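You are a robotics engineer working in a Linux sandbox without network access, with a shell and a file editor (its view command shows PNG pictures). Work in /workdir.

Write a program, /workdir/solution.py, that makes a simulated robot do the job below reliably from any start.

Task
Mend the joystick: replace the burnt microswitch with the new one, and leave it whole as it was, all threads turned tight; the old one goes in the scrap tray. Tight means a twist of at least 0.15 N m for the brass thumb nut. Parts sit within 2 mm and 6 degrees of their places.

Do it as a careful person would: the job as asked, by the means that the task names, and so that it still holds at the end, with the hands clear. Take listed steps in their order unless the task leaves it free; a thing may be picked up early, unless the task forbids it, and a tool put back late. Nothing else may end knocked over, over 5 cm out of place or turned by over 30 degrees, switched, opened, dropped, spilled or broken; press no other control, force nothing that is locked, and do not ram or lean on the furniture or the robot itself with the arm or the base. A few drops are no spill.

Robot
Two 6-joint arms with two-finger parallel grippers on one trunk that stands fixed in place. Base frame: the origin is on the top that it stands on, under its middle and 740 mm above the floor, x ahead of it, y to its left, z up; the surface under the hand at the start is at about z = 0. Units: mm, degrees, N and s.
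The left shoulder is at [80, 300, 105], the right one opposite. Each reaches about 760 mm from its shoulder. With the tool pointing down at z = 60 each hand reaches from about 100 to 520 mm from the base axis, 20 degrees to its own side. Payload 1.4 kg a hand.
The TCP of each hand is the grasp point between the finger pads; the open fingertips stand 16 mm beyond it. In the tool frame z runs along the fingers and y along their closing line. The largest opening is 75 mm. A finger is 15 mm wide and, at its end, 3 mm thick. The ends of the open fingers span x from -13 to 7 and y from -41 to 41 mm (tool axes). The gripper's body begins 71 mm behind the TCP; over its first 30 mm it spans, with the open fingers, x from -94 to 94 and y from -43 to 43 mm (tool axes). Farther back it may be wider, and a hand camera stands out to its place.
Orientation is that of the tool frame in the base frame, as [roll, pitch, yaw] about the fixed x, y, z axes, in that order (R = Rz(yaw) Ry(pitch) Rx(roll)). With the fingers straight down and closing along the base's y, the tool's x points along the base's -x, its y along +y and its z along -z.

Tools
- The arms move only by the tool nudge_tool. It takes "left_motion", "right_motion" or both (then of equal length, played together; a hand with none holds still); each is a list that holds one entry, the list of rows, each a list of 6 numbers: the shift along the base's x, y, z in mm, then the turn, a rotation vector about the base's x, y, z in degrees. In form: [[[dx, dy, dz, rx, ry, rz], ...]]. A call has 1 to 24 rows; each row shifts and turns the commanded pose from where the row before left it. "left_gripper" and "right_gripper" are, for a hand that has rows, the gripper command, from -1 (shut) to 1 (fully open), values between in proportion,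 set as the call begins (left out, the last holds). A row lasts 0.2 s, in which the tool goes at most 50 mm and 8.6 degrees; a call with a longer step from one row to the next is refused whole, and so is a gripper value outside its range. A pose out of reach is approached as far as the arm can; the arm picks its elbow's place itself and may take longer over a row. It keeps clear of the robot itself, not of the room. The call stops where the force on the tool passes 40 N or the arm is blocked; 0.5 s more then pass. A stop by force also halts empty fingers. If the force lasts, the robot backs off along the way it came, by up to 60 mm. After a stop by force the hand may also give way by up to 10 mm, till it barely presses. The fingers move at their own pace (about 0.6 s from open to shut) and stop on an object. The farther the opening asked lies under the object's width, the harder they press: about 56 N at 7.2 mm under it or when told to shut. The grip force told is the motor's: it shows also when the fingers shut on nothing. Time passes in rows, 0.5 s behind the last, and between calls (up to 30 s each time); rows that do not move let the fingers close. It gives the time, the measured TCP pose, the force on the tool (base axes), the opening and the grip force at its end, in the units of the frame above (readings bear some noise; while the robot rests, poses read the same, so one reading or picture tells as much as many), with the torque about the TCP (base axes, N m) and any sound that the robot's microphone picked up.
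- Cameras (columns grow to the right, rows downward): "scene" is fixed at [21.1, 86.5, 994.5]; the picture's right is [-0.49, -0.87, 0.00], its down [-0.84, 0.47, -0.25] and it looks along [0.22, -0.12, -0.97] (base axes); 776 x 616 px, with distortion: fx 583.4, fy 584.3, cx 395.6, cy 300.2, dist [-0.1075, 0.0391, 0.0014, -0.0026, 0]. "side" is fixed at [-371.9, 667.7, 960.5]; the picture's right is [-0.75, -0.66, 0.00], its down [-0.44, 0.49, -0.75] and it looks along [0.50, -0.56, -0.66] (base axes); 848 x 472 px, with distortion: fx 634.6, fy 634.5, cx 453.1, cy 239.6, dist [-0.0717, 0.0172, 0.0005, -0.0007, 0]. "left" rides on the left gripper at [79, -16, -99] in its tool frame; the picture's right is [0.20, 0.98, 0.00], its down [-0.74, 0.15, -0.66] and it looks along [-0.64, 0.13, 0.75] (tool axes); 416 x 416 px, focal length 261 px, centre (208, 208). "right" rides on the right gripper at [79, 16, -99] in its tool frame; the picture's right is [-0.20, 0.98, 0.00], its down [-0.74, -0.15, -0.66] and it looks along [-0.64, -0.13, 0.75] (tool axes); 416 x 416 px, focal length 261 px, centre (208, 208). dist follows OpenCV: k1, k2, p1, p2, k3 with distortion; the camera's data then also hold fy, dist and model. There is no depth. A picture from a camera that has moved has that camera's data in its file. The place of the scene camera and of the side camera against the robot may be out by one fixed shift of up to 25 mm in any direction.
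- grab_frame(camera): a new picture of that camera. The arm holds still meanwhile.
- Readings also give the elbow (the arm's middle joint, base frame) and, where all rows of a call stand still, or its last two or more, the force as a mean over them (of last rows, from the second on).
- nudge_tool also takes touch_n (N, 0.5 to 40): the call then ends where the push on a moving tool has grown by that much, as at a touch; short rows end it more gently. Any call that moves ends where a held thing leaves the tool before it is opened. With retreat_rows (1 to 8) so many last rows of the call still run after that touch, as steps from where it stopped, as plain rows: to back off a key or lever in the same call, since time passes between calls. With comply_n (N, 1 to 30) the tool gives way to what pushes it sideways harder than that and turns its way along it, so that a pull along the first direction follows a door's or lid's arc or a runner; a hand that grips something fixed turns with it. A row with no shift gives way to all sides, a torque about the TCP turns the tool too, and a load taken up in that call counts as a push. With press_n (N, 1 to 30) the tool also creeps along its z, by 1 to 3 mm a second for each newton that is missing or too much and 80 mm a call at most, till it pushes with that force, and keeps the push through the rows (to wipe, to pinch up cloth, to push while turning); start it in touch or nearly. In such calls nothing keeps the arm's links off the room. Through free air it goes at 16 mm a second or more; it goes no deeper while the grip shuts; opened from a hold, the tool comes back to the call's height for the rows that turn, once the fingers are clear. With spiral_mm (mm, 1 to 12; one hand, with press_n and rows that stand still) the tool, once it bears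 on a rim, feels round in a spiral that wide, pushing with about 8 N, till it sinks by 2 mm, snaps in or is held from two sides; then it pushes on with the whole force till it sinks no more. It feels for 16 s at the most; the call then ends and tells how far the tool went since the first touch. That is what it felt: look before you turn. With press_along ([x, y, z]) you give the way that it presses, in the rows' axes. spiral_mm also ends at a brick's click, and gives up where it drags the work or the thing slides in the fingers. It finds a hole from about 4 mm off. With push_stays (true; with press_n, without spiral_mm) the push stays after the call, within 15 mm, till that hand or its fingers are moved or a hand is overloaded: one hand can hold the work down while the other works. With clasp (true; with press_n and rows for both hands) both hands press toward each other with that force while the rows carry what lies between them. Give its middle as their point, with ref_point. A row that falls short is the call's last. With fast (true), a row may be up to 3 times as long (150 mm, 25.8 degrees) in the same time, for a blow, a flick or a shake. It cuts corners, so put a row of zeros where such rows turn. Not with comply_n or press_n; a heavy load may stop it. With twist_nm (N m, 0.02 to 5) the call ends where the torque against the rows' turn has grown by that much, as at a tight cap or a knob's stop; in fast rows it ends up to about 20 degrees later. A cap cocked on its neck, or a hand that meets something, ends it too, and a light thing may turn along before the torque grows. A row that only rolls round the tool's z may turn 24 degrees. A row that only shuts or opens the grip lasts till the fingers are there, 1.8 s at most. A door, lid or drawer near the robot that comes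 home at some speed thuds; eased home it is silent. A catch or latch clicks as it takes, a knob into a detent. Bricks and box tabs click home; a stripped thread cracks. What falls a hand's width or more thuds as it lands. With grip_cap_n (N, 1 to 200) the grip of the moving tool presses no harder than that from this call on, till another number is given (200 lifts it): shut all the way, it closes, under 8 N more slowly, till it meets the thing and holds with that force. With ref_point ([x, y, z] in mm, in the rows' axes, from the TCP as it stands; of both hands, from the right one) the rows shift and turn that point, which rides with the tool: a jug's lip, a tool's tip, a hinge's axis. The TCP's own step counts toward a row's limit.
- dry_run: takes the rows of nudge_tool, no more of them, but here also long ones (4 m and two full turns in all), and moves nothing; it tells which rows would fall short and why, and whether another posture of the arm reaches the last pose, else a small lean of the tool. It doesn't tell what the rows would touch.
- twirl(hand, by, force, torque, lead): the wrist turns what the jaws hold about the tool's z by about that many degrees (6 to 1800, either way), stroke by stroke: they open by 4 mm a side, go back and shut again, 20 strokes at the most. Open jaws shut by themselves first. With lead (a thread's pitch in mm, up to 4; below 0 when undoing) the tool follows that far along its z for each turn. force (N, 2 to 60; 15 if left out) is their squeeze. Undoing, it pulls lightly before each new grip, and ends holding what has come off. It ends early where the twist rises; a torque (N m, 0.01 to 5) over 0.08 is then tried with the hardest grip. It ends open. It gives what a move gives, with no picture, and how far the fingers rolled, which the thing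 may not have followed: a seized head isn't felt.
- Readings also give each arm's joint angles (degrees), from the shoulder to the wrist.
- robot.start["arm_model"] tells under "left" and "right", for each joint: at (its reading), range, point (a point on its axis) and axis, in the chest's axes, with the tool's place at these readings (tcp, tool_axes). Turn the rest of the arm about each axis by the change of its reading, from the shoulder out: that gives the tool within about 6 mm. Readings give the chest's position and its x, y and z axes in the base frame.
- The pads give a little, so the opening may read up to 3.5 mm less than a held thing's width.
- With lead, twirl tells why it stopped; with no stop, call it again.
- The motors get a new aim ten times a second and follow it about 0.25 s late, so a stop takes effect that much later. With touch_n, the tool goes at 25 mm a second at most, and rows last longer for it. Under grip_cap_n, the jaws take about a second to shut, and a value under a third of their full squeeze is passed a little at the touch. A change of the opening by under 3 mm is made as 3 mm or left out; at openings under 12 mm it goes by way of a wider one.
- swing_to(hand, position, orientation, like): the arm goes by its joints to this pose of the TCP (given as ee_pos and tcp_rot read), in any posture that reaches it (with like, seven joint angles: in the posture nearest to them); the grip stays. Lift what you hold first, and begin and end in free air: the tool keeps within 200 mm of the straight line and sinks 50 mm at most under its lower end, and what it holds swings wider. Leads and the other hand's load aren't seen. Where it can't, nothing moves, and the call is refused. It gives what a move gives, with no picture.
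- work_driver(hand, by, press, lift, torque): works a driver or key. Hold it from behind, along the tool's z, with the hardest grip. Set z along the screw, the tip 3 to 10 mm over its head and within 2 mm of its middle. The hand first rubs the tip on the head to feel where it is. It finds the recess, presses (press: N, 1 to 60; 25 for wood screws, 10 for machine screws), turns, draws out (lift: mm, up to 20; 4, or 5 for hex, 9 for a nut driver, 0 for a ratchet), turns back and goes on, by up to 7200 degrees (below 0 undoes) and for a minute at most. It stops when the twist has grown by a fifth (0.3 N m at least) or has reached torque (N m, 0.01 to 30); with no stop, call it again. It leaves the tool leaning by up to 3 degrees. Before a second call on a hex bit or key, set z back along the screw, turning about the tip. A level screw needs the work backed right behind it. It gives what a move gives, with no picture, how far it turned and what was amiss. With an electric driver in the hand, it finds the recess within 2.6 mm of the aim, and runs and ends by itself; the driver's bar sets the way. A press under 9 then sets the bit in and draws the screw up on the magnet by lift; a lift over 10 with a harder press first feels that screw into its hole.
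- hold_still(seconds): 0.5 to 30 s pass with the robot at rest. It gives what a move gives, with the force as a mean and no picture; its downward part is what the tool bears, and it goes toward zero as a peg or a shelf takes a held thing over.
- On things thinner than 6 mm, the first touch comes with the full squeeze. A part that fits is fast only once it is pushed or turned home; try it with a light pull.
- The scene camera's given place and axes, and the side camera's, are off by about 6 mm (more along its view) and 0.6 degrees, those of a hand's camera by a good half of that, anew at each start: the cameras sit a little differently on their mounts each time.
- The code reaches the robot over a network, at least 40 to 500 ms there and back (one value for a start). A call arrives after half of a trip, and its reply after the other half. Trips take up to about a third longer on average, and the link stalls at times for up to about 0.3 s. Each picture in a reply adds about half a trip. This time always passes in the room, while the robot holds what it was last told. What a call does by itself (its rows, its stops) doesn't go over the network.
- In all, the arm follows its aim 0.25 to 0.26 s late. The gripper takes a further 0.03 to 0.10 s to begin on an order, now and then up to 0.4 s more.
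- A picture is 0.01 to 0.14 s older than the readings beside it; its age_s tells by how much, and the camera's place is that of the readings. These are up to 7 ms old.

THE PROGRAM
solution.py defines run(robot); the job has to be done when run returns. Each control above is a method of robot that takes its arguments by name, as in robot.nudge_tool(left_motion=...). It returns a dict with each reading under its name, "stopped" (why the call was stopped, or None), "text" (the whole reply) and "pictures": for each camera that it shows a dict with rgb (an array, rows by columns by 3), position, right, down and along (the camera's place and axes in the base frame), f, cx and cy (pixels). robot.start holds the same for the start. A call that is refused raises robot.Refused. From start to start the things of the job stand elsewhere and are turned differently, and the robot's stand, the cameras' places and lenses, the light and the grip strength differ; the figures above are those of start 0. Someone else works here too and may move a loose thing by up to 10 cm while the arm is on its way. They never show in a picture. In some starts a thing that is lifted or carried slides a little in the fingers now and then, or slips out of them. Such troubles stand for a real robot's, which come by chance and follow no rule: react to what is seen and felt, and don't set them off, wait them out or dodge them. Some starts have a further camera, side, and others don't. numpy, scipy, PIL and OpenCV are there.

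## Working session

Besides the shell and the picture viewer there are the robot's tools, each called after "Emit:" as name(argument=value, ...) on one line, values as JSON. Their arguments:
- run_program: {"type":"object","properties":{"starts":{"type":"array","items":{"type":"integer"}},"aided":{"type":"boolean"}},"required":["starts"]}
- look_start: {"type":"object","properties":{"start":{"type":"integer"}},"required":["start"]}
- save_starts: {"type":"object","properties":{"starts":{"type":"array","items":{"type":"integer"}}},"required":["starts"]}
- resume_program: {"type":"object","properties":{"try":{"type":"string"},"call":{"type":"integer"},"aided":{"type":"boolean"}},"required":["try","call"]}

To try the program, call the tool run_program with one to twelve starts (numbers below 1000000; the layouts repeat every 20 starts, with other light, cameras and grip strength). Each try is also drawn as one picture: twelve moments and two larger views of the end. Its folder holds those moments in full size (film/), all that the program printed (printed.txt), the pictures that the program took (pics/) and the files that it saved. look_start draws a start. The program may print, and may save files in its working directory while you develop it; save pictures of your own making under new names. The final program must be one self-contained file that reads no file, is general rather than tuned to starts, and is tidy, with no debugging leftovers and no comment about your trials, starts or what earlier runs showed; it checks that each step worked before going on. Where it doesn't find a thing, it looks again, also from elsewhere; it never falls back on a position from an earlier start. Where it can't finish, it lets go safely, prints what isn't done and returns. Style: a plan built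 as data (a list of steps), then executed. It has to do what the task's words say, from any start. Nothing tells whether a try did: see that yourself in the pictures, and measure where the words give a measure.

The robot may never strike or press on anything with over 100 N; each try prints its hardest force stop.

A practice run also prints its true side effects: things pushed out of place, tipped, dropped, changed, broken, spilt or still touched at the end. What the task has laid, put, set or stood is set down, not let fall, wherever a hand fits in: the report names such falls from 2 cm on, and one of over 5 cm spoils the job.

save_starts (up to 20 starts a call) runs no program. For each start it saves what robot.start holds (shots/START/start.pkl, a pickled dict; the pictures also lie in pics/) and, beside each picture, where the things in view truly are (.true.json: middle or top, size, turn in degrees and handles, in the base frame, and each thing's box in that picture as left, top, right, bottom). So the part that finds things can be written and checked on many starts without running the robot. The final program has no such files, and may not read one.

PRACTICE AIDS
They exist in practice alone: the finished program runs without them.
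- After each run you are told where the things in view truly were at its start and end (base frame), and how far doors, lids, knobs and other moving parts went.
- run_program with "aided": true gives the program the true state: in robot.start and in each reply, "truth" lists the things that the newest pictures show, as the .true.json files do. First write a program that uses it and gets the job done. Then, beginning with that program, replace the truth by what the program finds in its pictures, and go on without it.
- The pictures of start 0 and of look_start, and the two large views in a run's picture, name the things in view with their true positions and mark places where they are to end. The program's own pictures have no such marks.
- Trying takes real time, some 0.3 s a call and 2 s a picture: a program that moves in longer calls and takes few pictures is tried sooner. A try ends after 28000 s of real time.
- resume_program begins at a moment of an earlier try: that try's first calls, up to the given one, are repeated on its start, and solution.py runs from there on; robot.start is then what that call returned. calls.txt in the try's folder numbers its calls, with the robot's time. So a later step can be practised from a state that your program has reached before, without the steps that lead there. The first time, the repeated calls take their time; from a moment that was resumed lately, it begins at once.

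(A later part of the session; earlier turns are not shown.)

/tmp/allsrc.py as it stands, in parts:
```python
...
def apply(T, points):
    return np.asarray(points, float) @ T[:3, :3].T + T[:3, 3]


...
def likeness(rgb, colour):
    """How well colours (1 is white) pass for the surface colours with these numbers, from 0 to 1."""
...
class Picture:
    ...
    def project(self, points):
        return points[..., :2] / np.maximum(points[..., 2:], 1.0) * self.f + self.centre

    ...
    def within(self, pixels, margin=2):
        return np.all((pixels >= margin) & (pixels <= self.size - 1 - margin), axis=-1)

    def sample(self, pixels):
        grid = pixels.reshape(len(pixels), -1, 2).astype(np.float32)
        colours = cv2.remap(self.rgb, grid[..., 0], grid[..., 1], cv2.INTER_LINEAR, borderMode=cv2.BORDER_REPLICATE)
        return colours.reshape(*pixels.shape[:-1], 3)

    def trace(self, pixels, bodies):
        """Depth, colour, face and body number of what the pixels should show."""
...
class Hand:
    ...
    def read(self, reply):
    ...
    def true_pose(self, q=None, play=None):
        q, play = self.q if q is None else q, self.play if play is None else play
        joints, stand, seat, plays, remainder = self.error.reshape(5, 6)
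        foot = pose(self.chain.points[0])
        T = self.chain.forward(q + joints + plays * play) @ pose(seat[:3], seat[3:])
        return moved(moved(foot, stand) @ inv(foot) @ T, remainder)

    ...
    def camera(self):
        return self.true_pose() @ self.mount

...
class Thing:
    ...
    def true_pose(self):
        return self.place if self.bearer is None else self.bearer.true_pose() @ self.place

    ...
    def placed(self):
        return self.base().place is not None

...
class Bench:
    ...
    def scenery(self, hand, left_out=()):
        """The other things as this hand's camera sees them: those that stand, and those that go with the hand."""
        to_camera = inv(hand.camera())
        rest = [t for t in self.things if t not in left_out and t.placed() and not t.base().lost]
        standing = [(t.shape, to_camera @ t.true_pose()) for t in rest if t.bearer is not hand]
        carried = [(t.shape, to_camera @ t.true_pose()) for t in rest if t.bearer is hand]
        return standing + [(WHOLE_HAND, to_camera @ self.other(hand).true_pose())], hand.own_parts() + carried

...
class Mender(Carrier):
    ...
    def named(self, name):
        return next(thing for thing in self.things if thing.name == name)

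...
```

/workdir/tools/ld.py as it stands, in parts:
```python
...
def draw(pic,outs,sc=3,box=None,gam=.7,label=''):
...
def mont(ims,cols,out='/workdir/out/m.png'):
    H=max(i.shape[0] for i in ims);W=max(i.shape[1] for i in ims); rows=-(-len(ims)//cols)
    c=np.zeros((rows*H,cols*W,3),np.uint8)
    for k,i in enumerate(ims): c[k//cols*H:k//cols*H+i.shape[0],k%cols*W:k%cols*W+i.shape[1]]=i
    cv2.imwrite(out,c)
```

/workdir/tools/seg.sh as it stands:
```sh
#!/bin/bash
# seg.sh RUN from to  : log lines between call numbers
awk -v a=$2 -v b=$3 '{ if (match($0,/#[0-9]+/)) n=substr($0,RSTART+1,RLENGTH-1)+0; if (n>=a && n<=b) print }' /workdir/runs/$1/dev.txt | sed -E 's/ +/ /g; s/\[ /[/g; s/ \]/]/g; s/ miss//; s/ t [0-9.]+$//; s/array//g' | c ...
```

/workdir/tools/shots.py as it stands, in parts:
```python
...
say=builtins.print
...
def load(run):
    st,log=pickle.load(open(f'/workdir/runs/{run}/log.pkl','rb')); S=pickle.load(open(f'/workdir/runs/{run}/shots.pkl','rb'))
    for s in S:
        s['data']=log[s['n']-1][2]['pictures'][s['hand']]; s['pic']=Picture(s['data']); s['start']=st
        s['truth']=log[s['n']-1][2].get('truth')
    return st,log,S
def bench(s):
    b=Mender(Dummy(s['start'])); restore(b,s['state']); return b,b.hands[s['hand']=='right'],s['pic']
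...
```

```bash
cd /workdir && grep -n "STEP mount dust\|STEP screw_on right" runs/017_start30/dev.txt; a=$(grep "STEP mount dust" runs/017_start30/dev.txt | grep -o "#[0-9]*" | tr -d '#'); bash tools/seg.sh 017_start30 $((a+10)) $((a+62)) 130 | grep -v "fit.*joystick"
```

```text
387:STEP mount dust guard #278 t None
497:STEP screw_on right nut #337 t None
 go #288 right [248. -13. 159.] -270 [2.86 0.61 -0.12 0.55 -0.42 -0.33]
 fit #289 watch_held dust guard 0.84 108 [0.08 0.1 -0.26 0.01 0.17 -0.08]
 fit #289 watch_held dust guard 0.84 108 [0.13 0.23 -0.42 0.09 0.24 -0.08]
 come_down #290 [-0.52 -0.27 0.95 0.19 -0.2 -0.14] F [0.2 0.8 1.] w 55.0 22.4
 fit #291 watch_held dust guard 0.86 110 [0. 0.06 -0.03 0.04 0.07 0.02]
 fit #291 watch_held dust guard 0.86 111 [0.01 0.08 -0.06 0.07 0.12 0.03]
 come_down #292 [0.2 0.75 -0.03 -0.07 -0.08 0.37] F [0.1 0.8 0.7] w 55.0 22.5
 fit #293 watch_held dust guard 0.84 108 [-0.01 0.03 0.01 0.07 0.04 0.06]
 fit #293 watch_held dust guard 0.84 108 [-0.01 0.04 0.01 0.09 0.08 0.07]
 come_down #294 [-0.08 -0.02 -0.15 -0.12 0. -0.01] F [-0.2 0.9 0.5] w 55.0 22.5
 fit #295 watch_held dust guard 0.85 109 [0. -0. -0.01 0.01 0.03 0.01]
 fit #295 watch_held dust guard 0.85 108 [-0.01 -0. 0. 0.01 0.06 0.03]
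 sink #296 [0.04 -0.18 -0.58 -0.24 -0. -0.09] F [-0.1 0.9 0.2] w 55.0 22.4
 SINK True 3
 sink #297 [-0.42 -0.27 4.19 0.4 -0.15 0.15] F [1.1 0.8 0.2] w 55.0 22.2
 SINK False 3.3
 mount #298 [0.11 -1.42 1.38 0.22 -0.22 -0.01] F [-0.2 -0.6 -1.6] w 55.0 22.8
 fit #299 watch_held dust guard 0.85 108 [0.08 0.23 -0.16 -1.4 -0.04 0.01]
 fit #299 watch_held dust guard 0.85 109 [0.07 0.1 -0.08 -1.74 -0.05 -0.05]
 come_down #300 [0.07 -0.42 0.98 -0.25 -0.19 -0.11] F [-0.5 1. 0.2] w 55.0 22.1
 fit #301 watch_held dust guard 0.85 109 [-0.05 -0.1 0.12 -0.21 -0.04 0.]
 fit #301 watch_held dust guard 0.86 110 [-0.08 -0.21 0.24 -0.32 -0.04 -0.01]
 come_down #302 [0.28 0.41 0.13 0.13 0.06 0.15] F [0. 1.6 0.8] w 55.0 23.1
 fit #303 watch_held dust guard 0.85 108 [-0.03 -0.07 0.07 -0.07 -0.03 -0.01]
 fit #303 watch_held dust guard 0.85 109 [-0.05 -0.13 0.14 -0.12 -0.03 -0.02]
 come_down #304 [0.03 -0.25 -0.4 -0.11 0.13 -0.07] F [0.8 0.3 0.6] w 55.0 23.0
 fit #305 watch_held dust guard 0.84 107 [-0.02 -0.05 0.05 -0.03 0.01 0.02]
 fit #305 watch_held dust guard 0.85 108 [-0.04 -0.11 0.12 -0.07 0.03 0.01]
 sink #306 [-0.08 0.01 -0.56 -0. 0.06 -0.05] F [0.7 1.1 0.6] w 55.0 23.1
 SINK True 3
 sink #307 [-0.23 -0.47 7.99 0.92 -0.39 -0.07] F [0.5 1.8 4.9] w 55.0 22.6
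 SINK False 3.3
 mount #308 [-0.22 -0.91 0.33 -0.04 -0.15 0.14] F [0.2 0.6 -0.7] w 55.0 23.1
 fit #309 watch_held dust guard 0.84 107 [0.04 0.17 -0.12 -0.91 -0.05 0.06]
 fit #309 watch_held dust guard 0.84 108 [0.05 0.12 -0.09 -1.09 -0.08 0.01]
 come_down #310 [-0.04 -0.7 -0.22 -0.35 0.04 -0.01] F [0.7 1.4 1.4] w 55.0 22.0
 fit #311 watch_held dust guard 0.87 111 [-0. -0.04 0.06 -0.14 -0.03 -0.08]
 fit #311 watch_held dust guard 0.87 111 [-0.01 -0.09 0.11 -0.19 -0.05 -0.08]
 come_down #312 [0.64 -1.01 0.06 0.19 0.17 0.11] F [-0.5 0.7 1.] w 55.0 22.6
 fit #313 watch_held dust guard 0.86 109 [-0.03 -0.05 0.06 -0.03 -0.04 0.01]
 fit #313 watch_held dust guard 0.86 109 [-0.06 -0.11 0.12 -0.06 -0.04 0.03]
 come_down #314 [-0.99 0.05 0.29 -0.01 -0.14 -0.14] F [-0.2 1.8 0.8] w 55.0 22.9
 fit #315 watch_held dust guard 0.87 111 [0.01 0. 0.01 -0. -0.02 0.]
 fit #315 watch_held dust guard 0.87 111 [0.01 -0. 0.01 -0. -0.03 -0.]
 come_down #316 [0.06 0.16 0.57 0.01 -0.04 0.26] F [-0.1 0.7 -0.4] w 55.0 22.4
 fit #317 watch_held dust guard 0.85 108 [-0.02 -0.01 0.02 -0.01 -0.02 0.02]
 fit #317 watch_held dust guard 0.85 108 [-0.03 -0.02 0.04 -0.02 -0.03 0.02]
 sink #318 [0.28 -0.76 -0.88 -0.32 0.23 0.24] F [0.5 1.2 0.6] w 55.0 22.5
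 SINK True 3
 sink #319 [-0.29 0.32 8.37 0.9 -0.32 -0.02] F [0.1 0.1 3.5] w 55.0 22.8
 SINK False 3.3
 mount #320 [0.06 -1.97 2.01 0.05 -0.1 0.05] F [-0.9 -1.1 -1.7] w 55.0 22.0
 fit #321 watch_held dust guard 0.85 109 [0.07 0.05 -0.07 -0.98 -0.03 -0.01]
 fit #321 watch_held dust guard 0.85 109 [0.06 -0.05 0.01 -1.18 -0.03 -0.04]
 come_down #322 [0.16 0.85 0.4 -0.21 0.01 -0.06] F [1.5 1.1 0.] w 55.0 22.9
 fit #323 watch_held dust guard 0.87 110 [-0.09 -0.07 0.12 -0.15 -0.05 -0.04]
 fit #323 watch_held dust guard 0.87 110 [-0.13 -0.19 0.24 -0.24 -0.04 -0.02]
 sink #324 [-0.24 0.02 -1.38 0.04 0.35 -0.28] F [1.1 1.1 0.1] w 55.0 22.4
 SINK True 3
 sink #325 [-0.31 -1.29 8.37 1.18 -0.25 0.02] F [-0.1 2. 4.5] w 55.0 22.8
 SINK False 3.3
 mount #326 [-0.8 -1.05 1.7 0.11 0.23 0.13] F [-1.4 -0.8 -0.9] w 55.0 22.2
 fit #327 watch_held dust guard 0.86 109 [0.06 0.15 -0.09 -0.81 -0.04 0.06]
 fit #327 watch_held dust guard 0.86 109 [0.06 0.11 -0.08 -0.96 -0.08 0.04]
 come_down #328 [-0.17 -0.15 -1.09 0.22 0. -0.09] F [0.3 0.4 0.] w 55.0 22.5
 fit #329 watch_held dust guard 0.85 108 [-0. -0.01 0.04 -0.01 -0.03 0.01]
 fit #329 watch_held dust guard 0.85 108 [-0.01 -0.03 0.06 -0.02 -0.03 0.01]
 come_down #330 [0.04 -0.46 -0.75 -0.02 0.02 -0.1] F [0.1 0.8 0.8] w 55.0 23.0
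 fit #331 watch_held dust guard 0.88 111 [-0. -0.06 -0. -0.15 -0.02 -0.04]
 fit #331 watch_held dust guard 0.88 111 [-0.01 -0.09 0.02 -0.19 -0.03 -0.05]
 sink #332 [0.58 0.32 1.06 -0.1 -0.11 -0.02] F [0.7 1.6 0.7] w 55.0 23.2
 SINK True 3
 sink #333 [-0.7 0.13 2.58 0.54 0.18 0.31] F [-0.6 0.4 3.7] w 55.0 22.3
 SINK True 3.3
 release #334 [-0.17 -1. -0.1 -0.16 0.05 -0.07] F [-1. -1.2 -0.8] w 55.0 22.7
 jaws #335 70.0 69.9 0.1 [-0.3 -0.6 0.2]
 release #336 [-1.21 -0.08 2.35 0.14 -0.06 0.12] F [-0.7 -1. -0.3] w 69.9 0.0
 fit #337 check_seated dust guard 0.88 117 [-0.18 -0.45 0.34 -0.31 0.17 0.29]
STEP screw_on right nut #337 t None
== screw_on right nut #337
== start_nut right nut #337 right
== pick right nut #337 right (([-0. , -0. , 18.6]), -90)
 go #338 right [339. -83. 53.] 45 [0.1 1.03 3.3 0.26 -0.29 0.3]
 fit #339 sight right nut 0.77 11 [-0.16 -0.7 0.42 -0.01 -0.04 -0.01]
 come_down #340 [-0.88 -1.63 -0.44 -0.15 -0.01 0.11] F [0.3 -0.1 0.2] w 39.9 0.1
```

```bash
cd /workdir && for d in runs/01[67]_start*; do grep -E "^STEP mount|SINK|  sink " $d/dev.txt | sed -E 's/\[/ /g; s/\]/ /g' | awk -v d=${d##*/} '/STEP/{p=$3} / sink /{l=$0} /SINK False/{split(l,a," "); if (p!="") print d,p,$3,"xy",a[4],a[5],"z",a[6],"rot",a[7],a[8],a[9],"F",a[11],a[12],a[13]}' | grep -v " 1.5 xy"; done | sort -k2,2 -k3,3 | cut -c1-110
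```

```text
017_start20 dust 3 xy 0.59 0.75 z 6.19 rot 1.47 -0.75 0.17 F 1.2 1.7 4.2
016_start25 dust 3.3 xy 0.23 -0.76 z 6.27 rot -0.98 -0.53 -0.14 F 0.1 -0.4 2.8
016_start25 dust 3.3 xy 0.5 -0.39 z 5.64 rot -0.86 -0.54 -0.07 F 0.5 -0.7 3.1
017_start20 dust 3.3 xy -0.2 -0.37 z 8.24 rot 0.92 -0.45 0.05 F -0.3 1.9 5.4
017_start20 dust 3.3 xy -0.64 -0.56 z 7.37 rot 0.95 -0.32 0.17 F -0.9 1.6 4.1
017_start20 dust 3.3 xy -1.06 -0.1 z 8.25 rot 0.98 -0.3 0.19 F 0.9 1.8 4.
017_start30 dust 3.3 xy -0.23 -0.47 z 7.99 rot 0.92 -0.39 -0.07 F 0.5 1.8 4.9
017_start30 dust 3.3 xy -0.29 0.32 z 8.37 rot 0.9 -0.32 -0.02 F 0.1 0.1 3.5
017_start30 dust 3.3 xy -0.31 -1.29 z 8.37 rot 1.18 -0.25 0.02 F -0.1 2. 4.5
017_start30 dust 3.3 xy -0.42 -0.27 z 4.19 rot 0.4 -0.15 0.15 F 1.1 0.8 0.2
017_start33 dust 3.3 xy 0.41 -0.14 z 8.44 rot 0.88 -0.79 0.08 F 0.7 1.1 7.2
017_start39 dust 3.3 xy 0.07 0.06 z 3.8 rot 0.64 -0.2 0.25 F -0.8 0.5 0.8
017_start39 dust 3.3 xy 0.24 0.02 z 8.22 rot 0.63 -0.39 0.07 F -0.1 0.4 5.9
016_start25 gate 3.3 xy -0.41 -0.49 z 3.79 rot -0.66 0.06 -0.14 F 0.1 -0.4 3.
016_start26 gate 3.3 xy -0.29 -0.33 z 4.3 rot -0.7 -0.16 -0.1 F -0.1 -0.2 3.5
016_start29 gate 3.3 xy -0.14 0.46 z 4.99 rot -0.85 -0.18 -0.16 F 0.2 0. -0.5
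017_start20 gate 3.3 xy 0.45 -0.41 z 3.62 rot -0.69 -0.05 0.06 F 0.9 -1.5 1.6
017_start39 gate 3.3 xy -0.06 -0.31 z 6.01 rot 0.68 -0.48 0.25 F -0.1 -0.5 2.3
017_start22 link 3 xy 1. -0.64 z 4.71 rot -0.47 -0.42 -0.12 F 0.3 -1.3 3.7
017_start30 link 3.3 xy -0.49 0.77 z 22.43 rot -2. -0.96 -0.18 F 0.2 0.9 10.1
017_start30 link 3.3 xy 0.25 0.33 z 7.84 rot -0.95 -0.44 -0.16 F -0.5 0.2 0.8
016_start22 new 3 xy -0.03 -1.48 z 3.35 rot -0.19 -0.25 -0.36 F 0.5 -0.3 0.3
016_start32 new 3.3 xy 0.83 -0.92 z 8.14 rot -1.38 -0.8 -0.35 F -0.6 -0.3 9.5
```

```bash
cd /workdir && cat > /tmp/v1.py <<'E'
import sys; sys.argv=['x']; __name__='x'
exec(open('/workdir/tools/shots.py').read())
st,log,S=load('016_start22'); ims=[]
for s in S:
    for t in s['truth'] or []:
        if 'brass' in t['name'] and t.get('tilt',0)>60:
            b=t.get('box'); 
            if isinstance(b,dict): b=b.get(s['hand'])
            p=apply(inv(s['pic'].read_pose),t['centre']); c=s['pic'].project(p)
            if norm(p)<260 and s['pic'].within(c): ims.append(draw(s['pic'],[],4,(c[0]-50,c[1]-50,100,100),label=str(s['n'])))
say(len(ims)); mont(ims[:8],4)
E
OMP_NUM_THREADS=1 python /tmp/v1.py
```

```text
43
```

View /workdir/out/m.png

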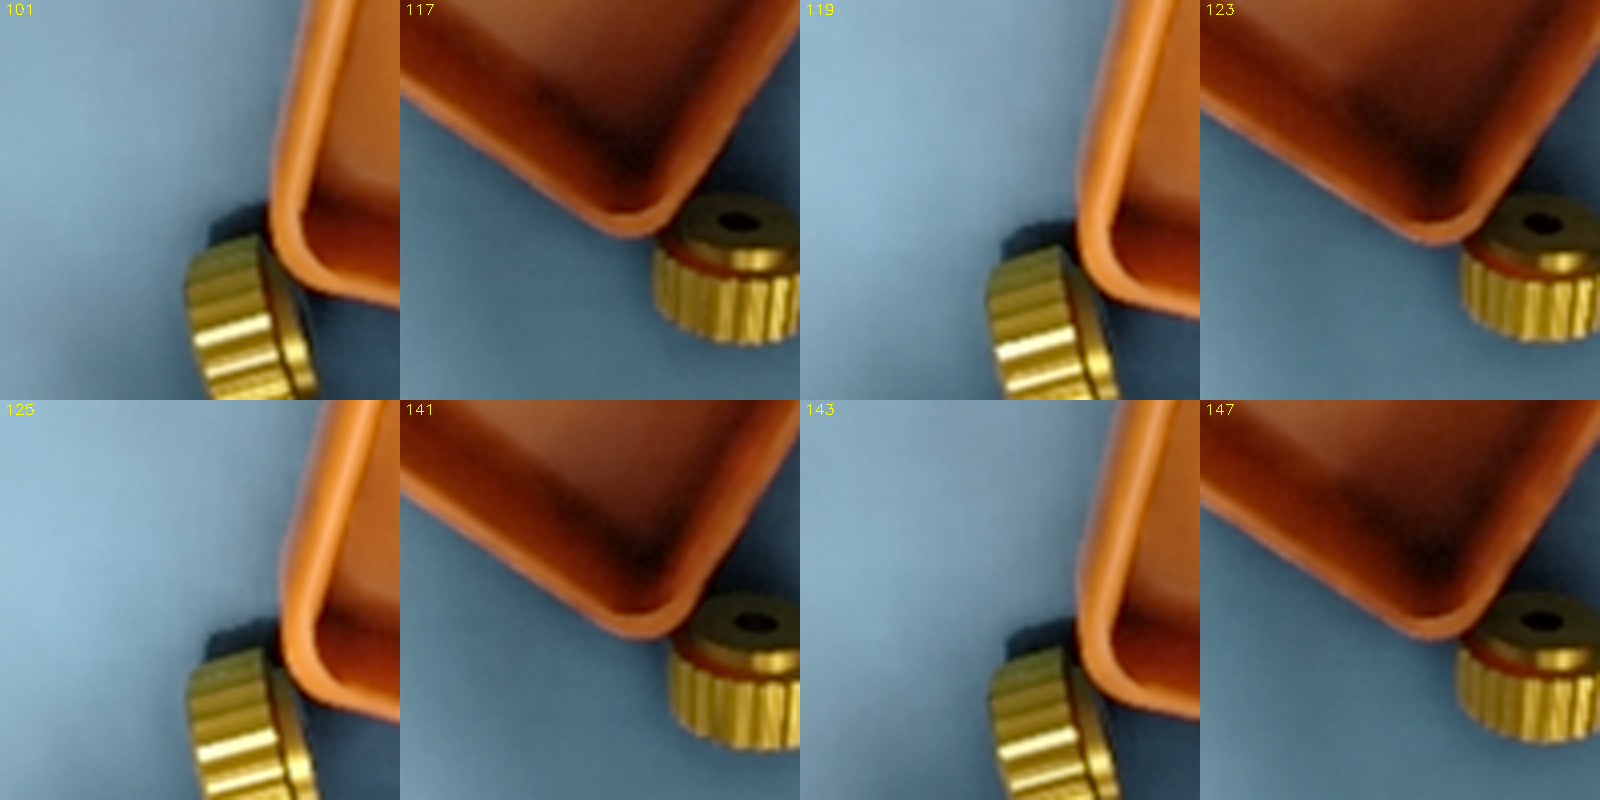

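```bash
cd /workdir && cat > /tmp/v2.py <<'E'
import sys; sys.argv=['x']; __name__='x'
exec(open('/workdir/tools/shots.py').read())
for run in ['017_start20','017_start22','017_start24','017_start27','017_start30','017_start31','017_start33','017_start39','016_start25','016_start26','016_start29']:
    st,log,S=load(run); A=[];B=[]
    for s in S[::3]:
        b,h,pic=bench(s); t=b.named('link board')
        if not b.board.placed(): continue
        px=np.stack(np.meshgrid(*(np.arange(2.0,n,8) for n in pic.size)),-1).reshape(-1,2)
        rest=sum(b.scenery(h,[t]),[]); 
        if not t.placed(): continue
        d,c,f,body=pic.trace(px,[(t.shape,inv(h.camera())@t.true_pose()),*rest])
        rgb=pic.sample(px[:,None])[:,0]; hsv=cv2.cvtColor(rgb[:,None],cv2.COLOR_RGB2HSV)[:,0]; hsv[:,1]*=hsv[:,2]/(hsv[:,2]+.05)
        g=likeness(rgb,np.full(len(rgb),COLOUR['green']))>.5
        A.append(hsv[g&(body==0)&(f==0)]); B.append(hsv[g&(body<0)])
    A=np.vstack(A);B=np.vstack(B)
    say(run,len(A),np.percentile(A,[5,50,95],axis=0).T.round(2).tolist(),'| mat',len(B),np.percentile(B,[5,50,95],axis=0).T.round(2).tolist() if len(B) else '')
E
OMP_NUM_THREADS=1 python /tmp/v2.py | sed -E 's/([0-9]\.[0-9]{2})[0-9]+/\1/g; s/([0-9]{3})\.[0-9]+/\1/g'
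```

```text
017_start20 1680 [[126, 136, 141], [0.34, 0.55, 0.69], [0.1, 0.25, 0.48]] | mat 11389 [[133, 140, 144], [0.25, 0.37, 0.48], [0.19, 0.37, 0.53]]
017_start22 1695 [[118, 132, 138], [0.31, 0.54, 0.66], [0.08, 0.26, 0.48]] | mat 12558 [[123, 134, 139], [0.25, 0.38, 0.49], [0.16, 0.39, 0.53]]
017_start24 603 [[114, 128, 132], [0.35, 0.56, 0.65], [0.09, 0.2, 0.43]] | mat 4134 [[112, 125, 130], [0.27, 0.41, 0.47], [0.12, 0.27, 0.42]]
017_start27 942 [[112, 128, 135], [0.31, 0.49, 0.63], [0.07, 0.27, 0.4]] | mat 4285 [[117, 129, 134], [0.25, 0.37, 0.46], [0.17, 0.32, 0.44]]
017_start30 1283 [[115, 130, 137], [0.33, 0.52, 0.67], [0.07, 0.28, 0.45]] | mat 8533 [[120, 130, 135], [0.26, 0.37, 0.48], [0.14, 0.33, 0.46]]
017_start31 539 [[122, 133, 140], [0.27, 0.51, 0.64], [0.08, 0.19, 0.39]] | mat 1972 [[129, 138, 142], [0.27, 0.43, 0.49], [0.09, 0.24, 0.41]]
017_start33 1078 [[123, 137, 143], [0.15, 0.48, 0.68], [0.13, 0.31, 0.44]] | mat 9464 [[139, 144, 147], [0.22, 0.35, 0.46], [0.24, 0.38, 0.53]]
017_start39 1314 [[115, 131, 142], [0.22, 0.46, 0.61], [0.1, 0.34, 0.57]] | mat 8919 [[130, 138, 142], [0.26, 0.36, 0.46], [0.27, 0.46, 0.6]]
016_start25 1160 [[125, 135, 139], [0.35, 0.54, 0.68], [0.09, 0.26, 0.47]] | mat 6230 [[130, 137, 142], [0.26, 0.4, 0.49], [0.16, 0.34, 0.47]]
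016_start26 1376 [[113, 126, 134], [0.32, 0.5, 0.64], [0.05, 0.18, 0.36]] | mat 6020 [[115, 127, 133], [0.26, 0.4, 0.49], [0.11, 0.27, 0.41]]
016_start29 1130 [[113, 130, 140], [0.32, 0.52, 0.68], [0.09, 0.19, 0.49]] | mat 6469 [[117, 130, 136], [0.24, 0.36, 0.47], [0.15, 0.35, 0.5]]
```

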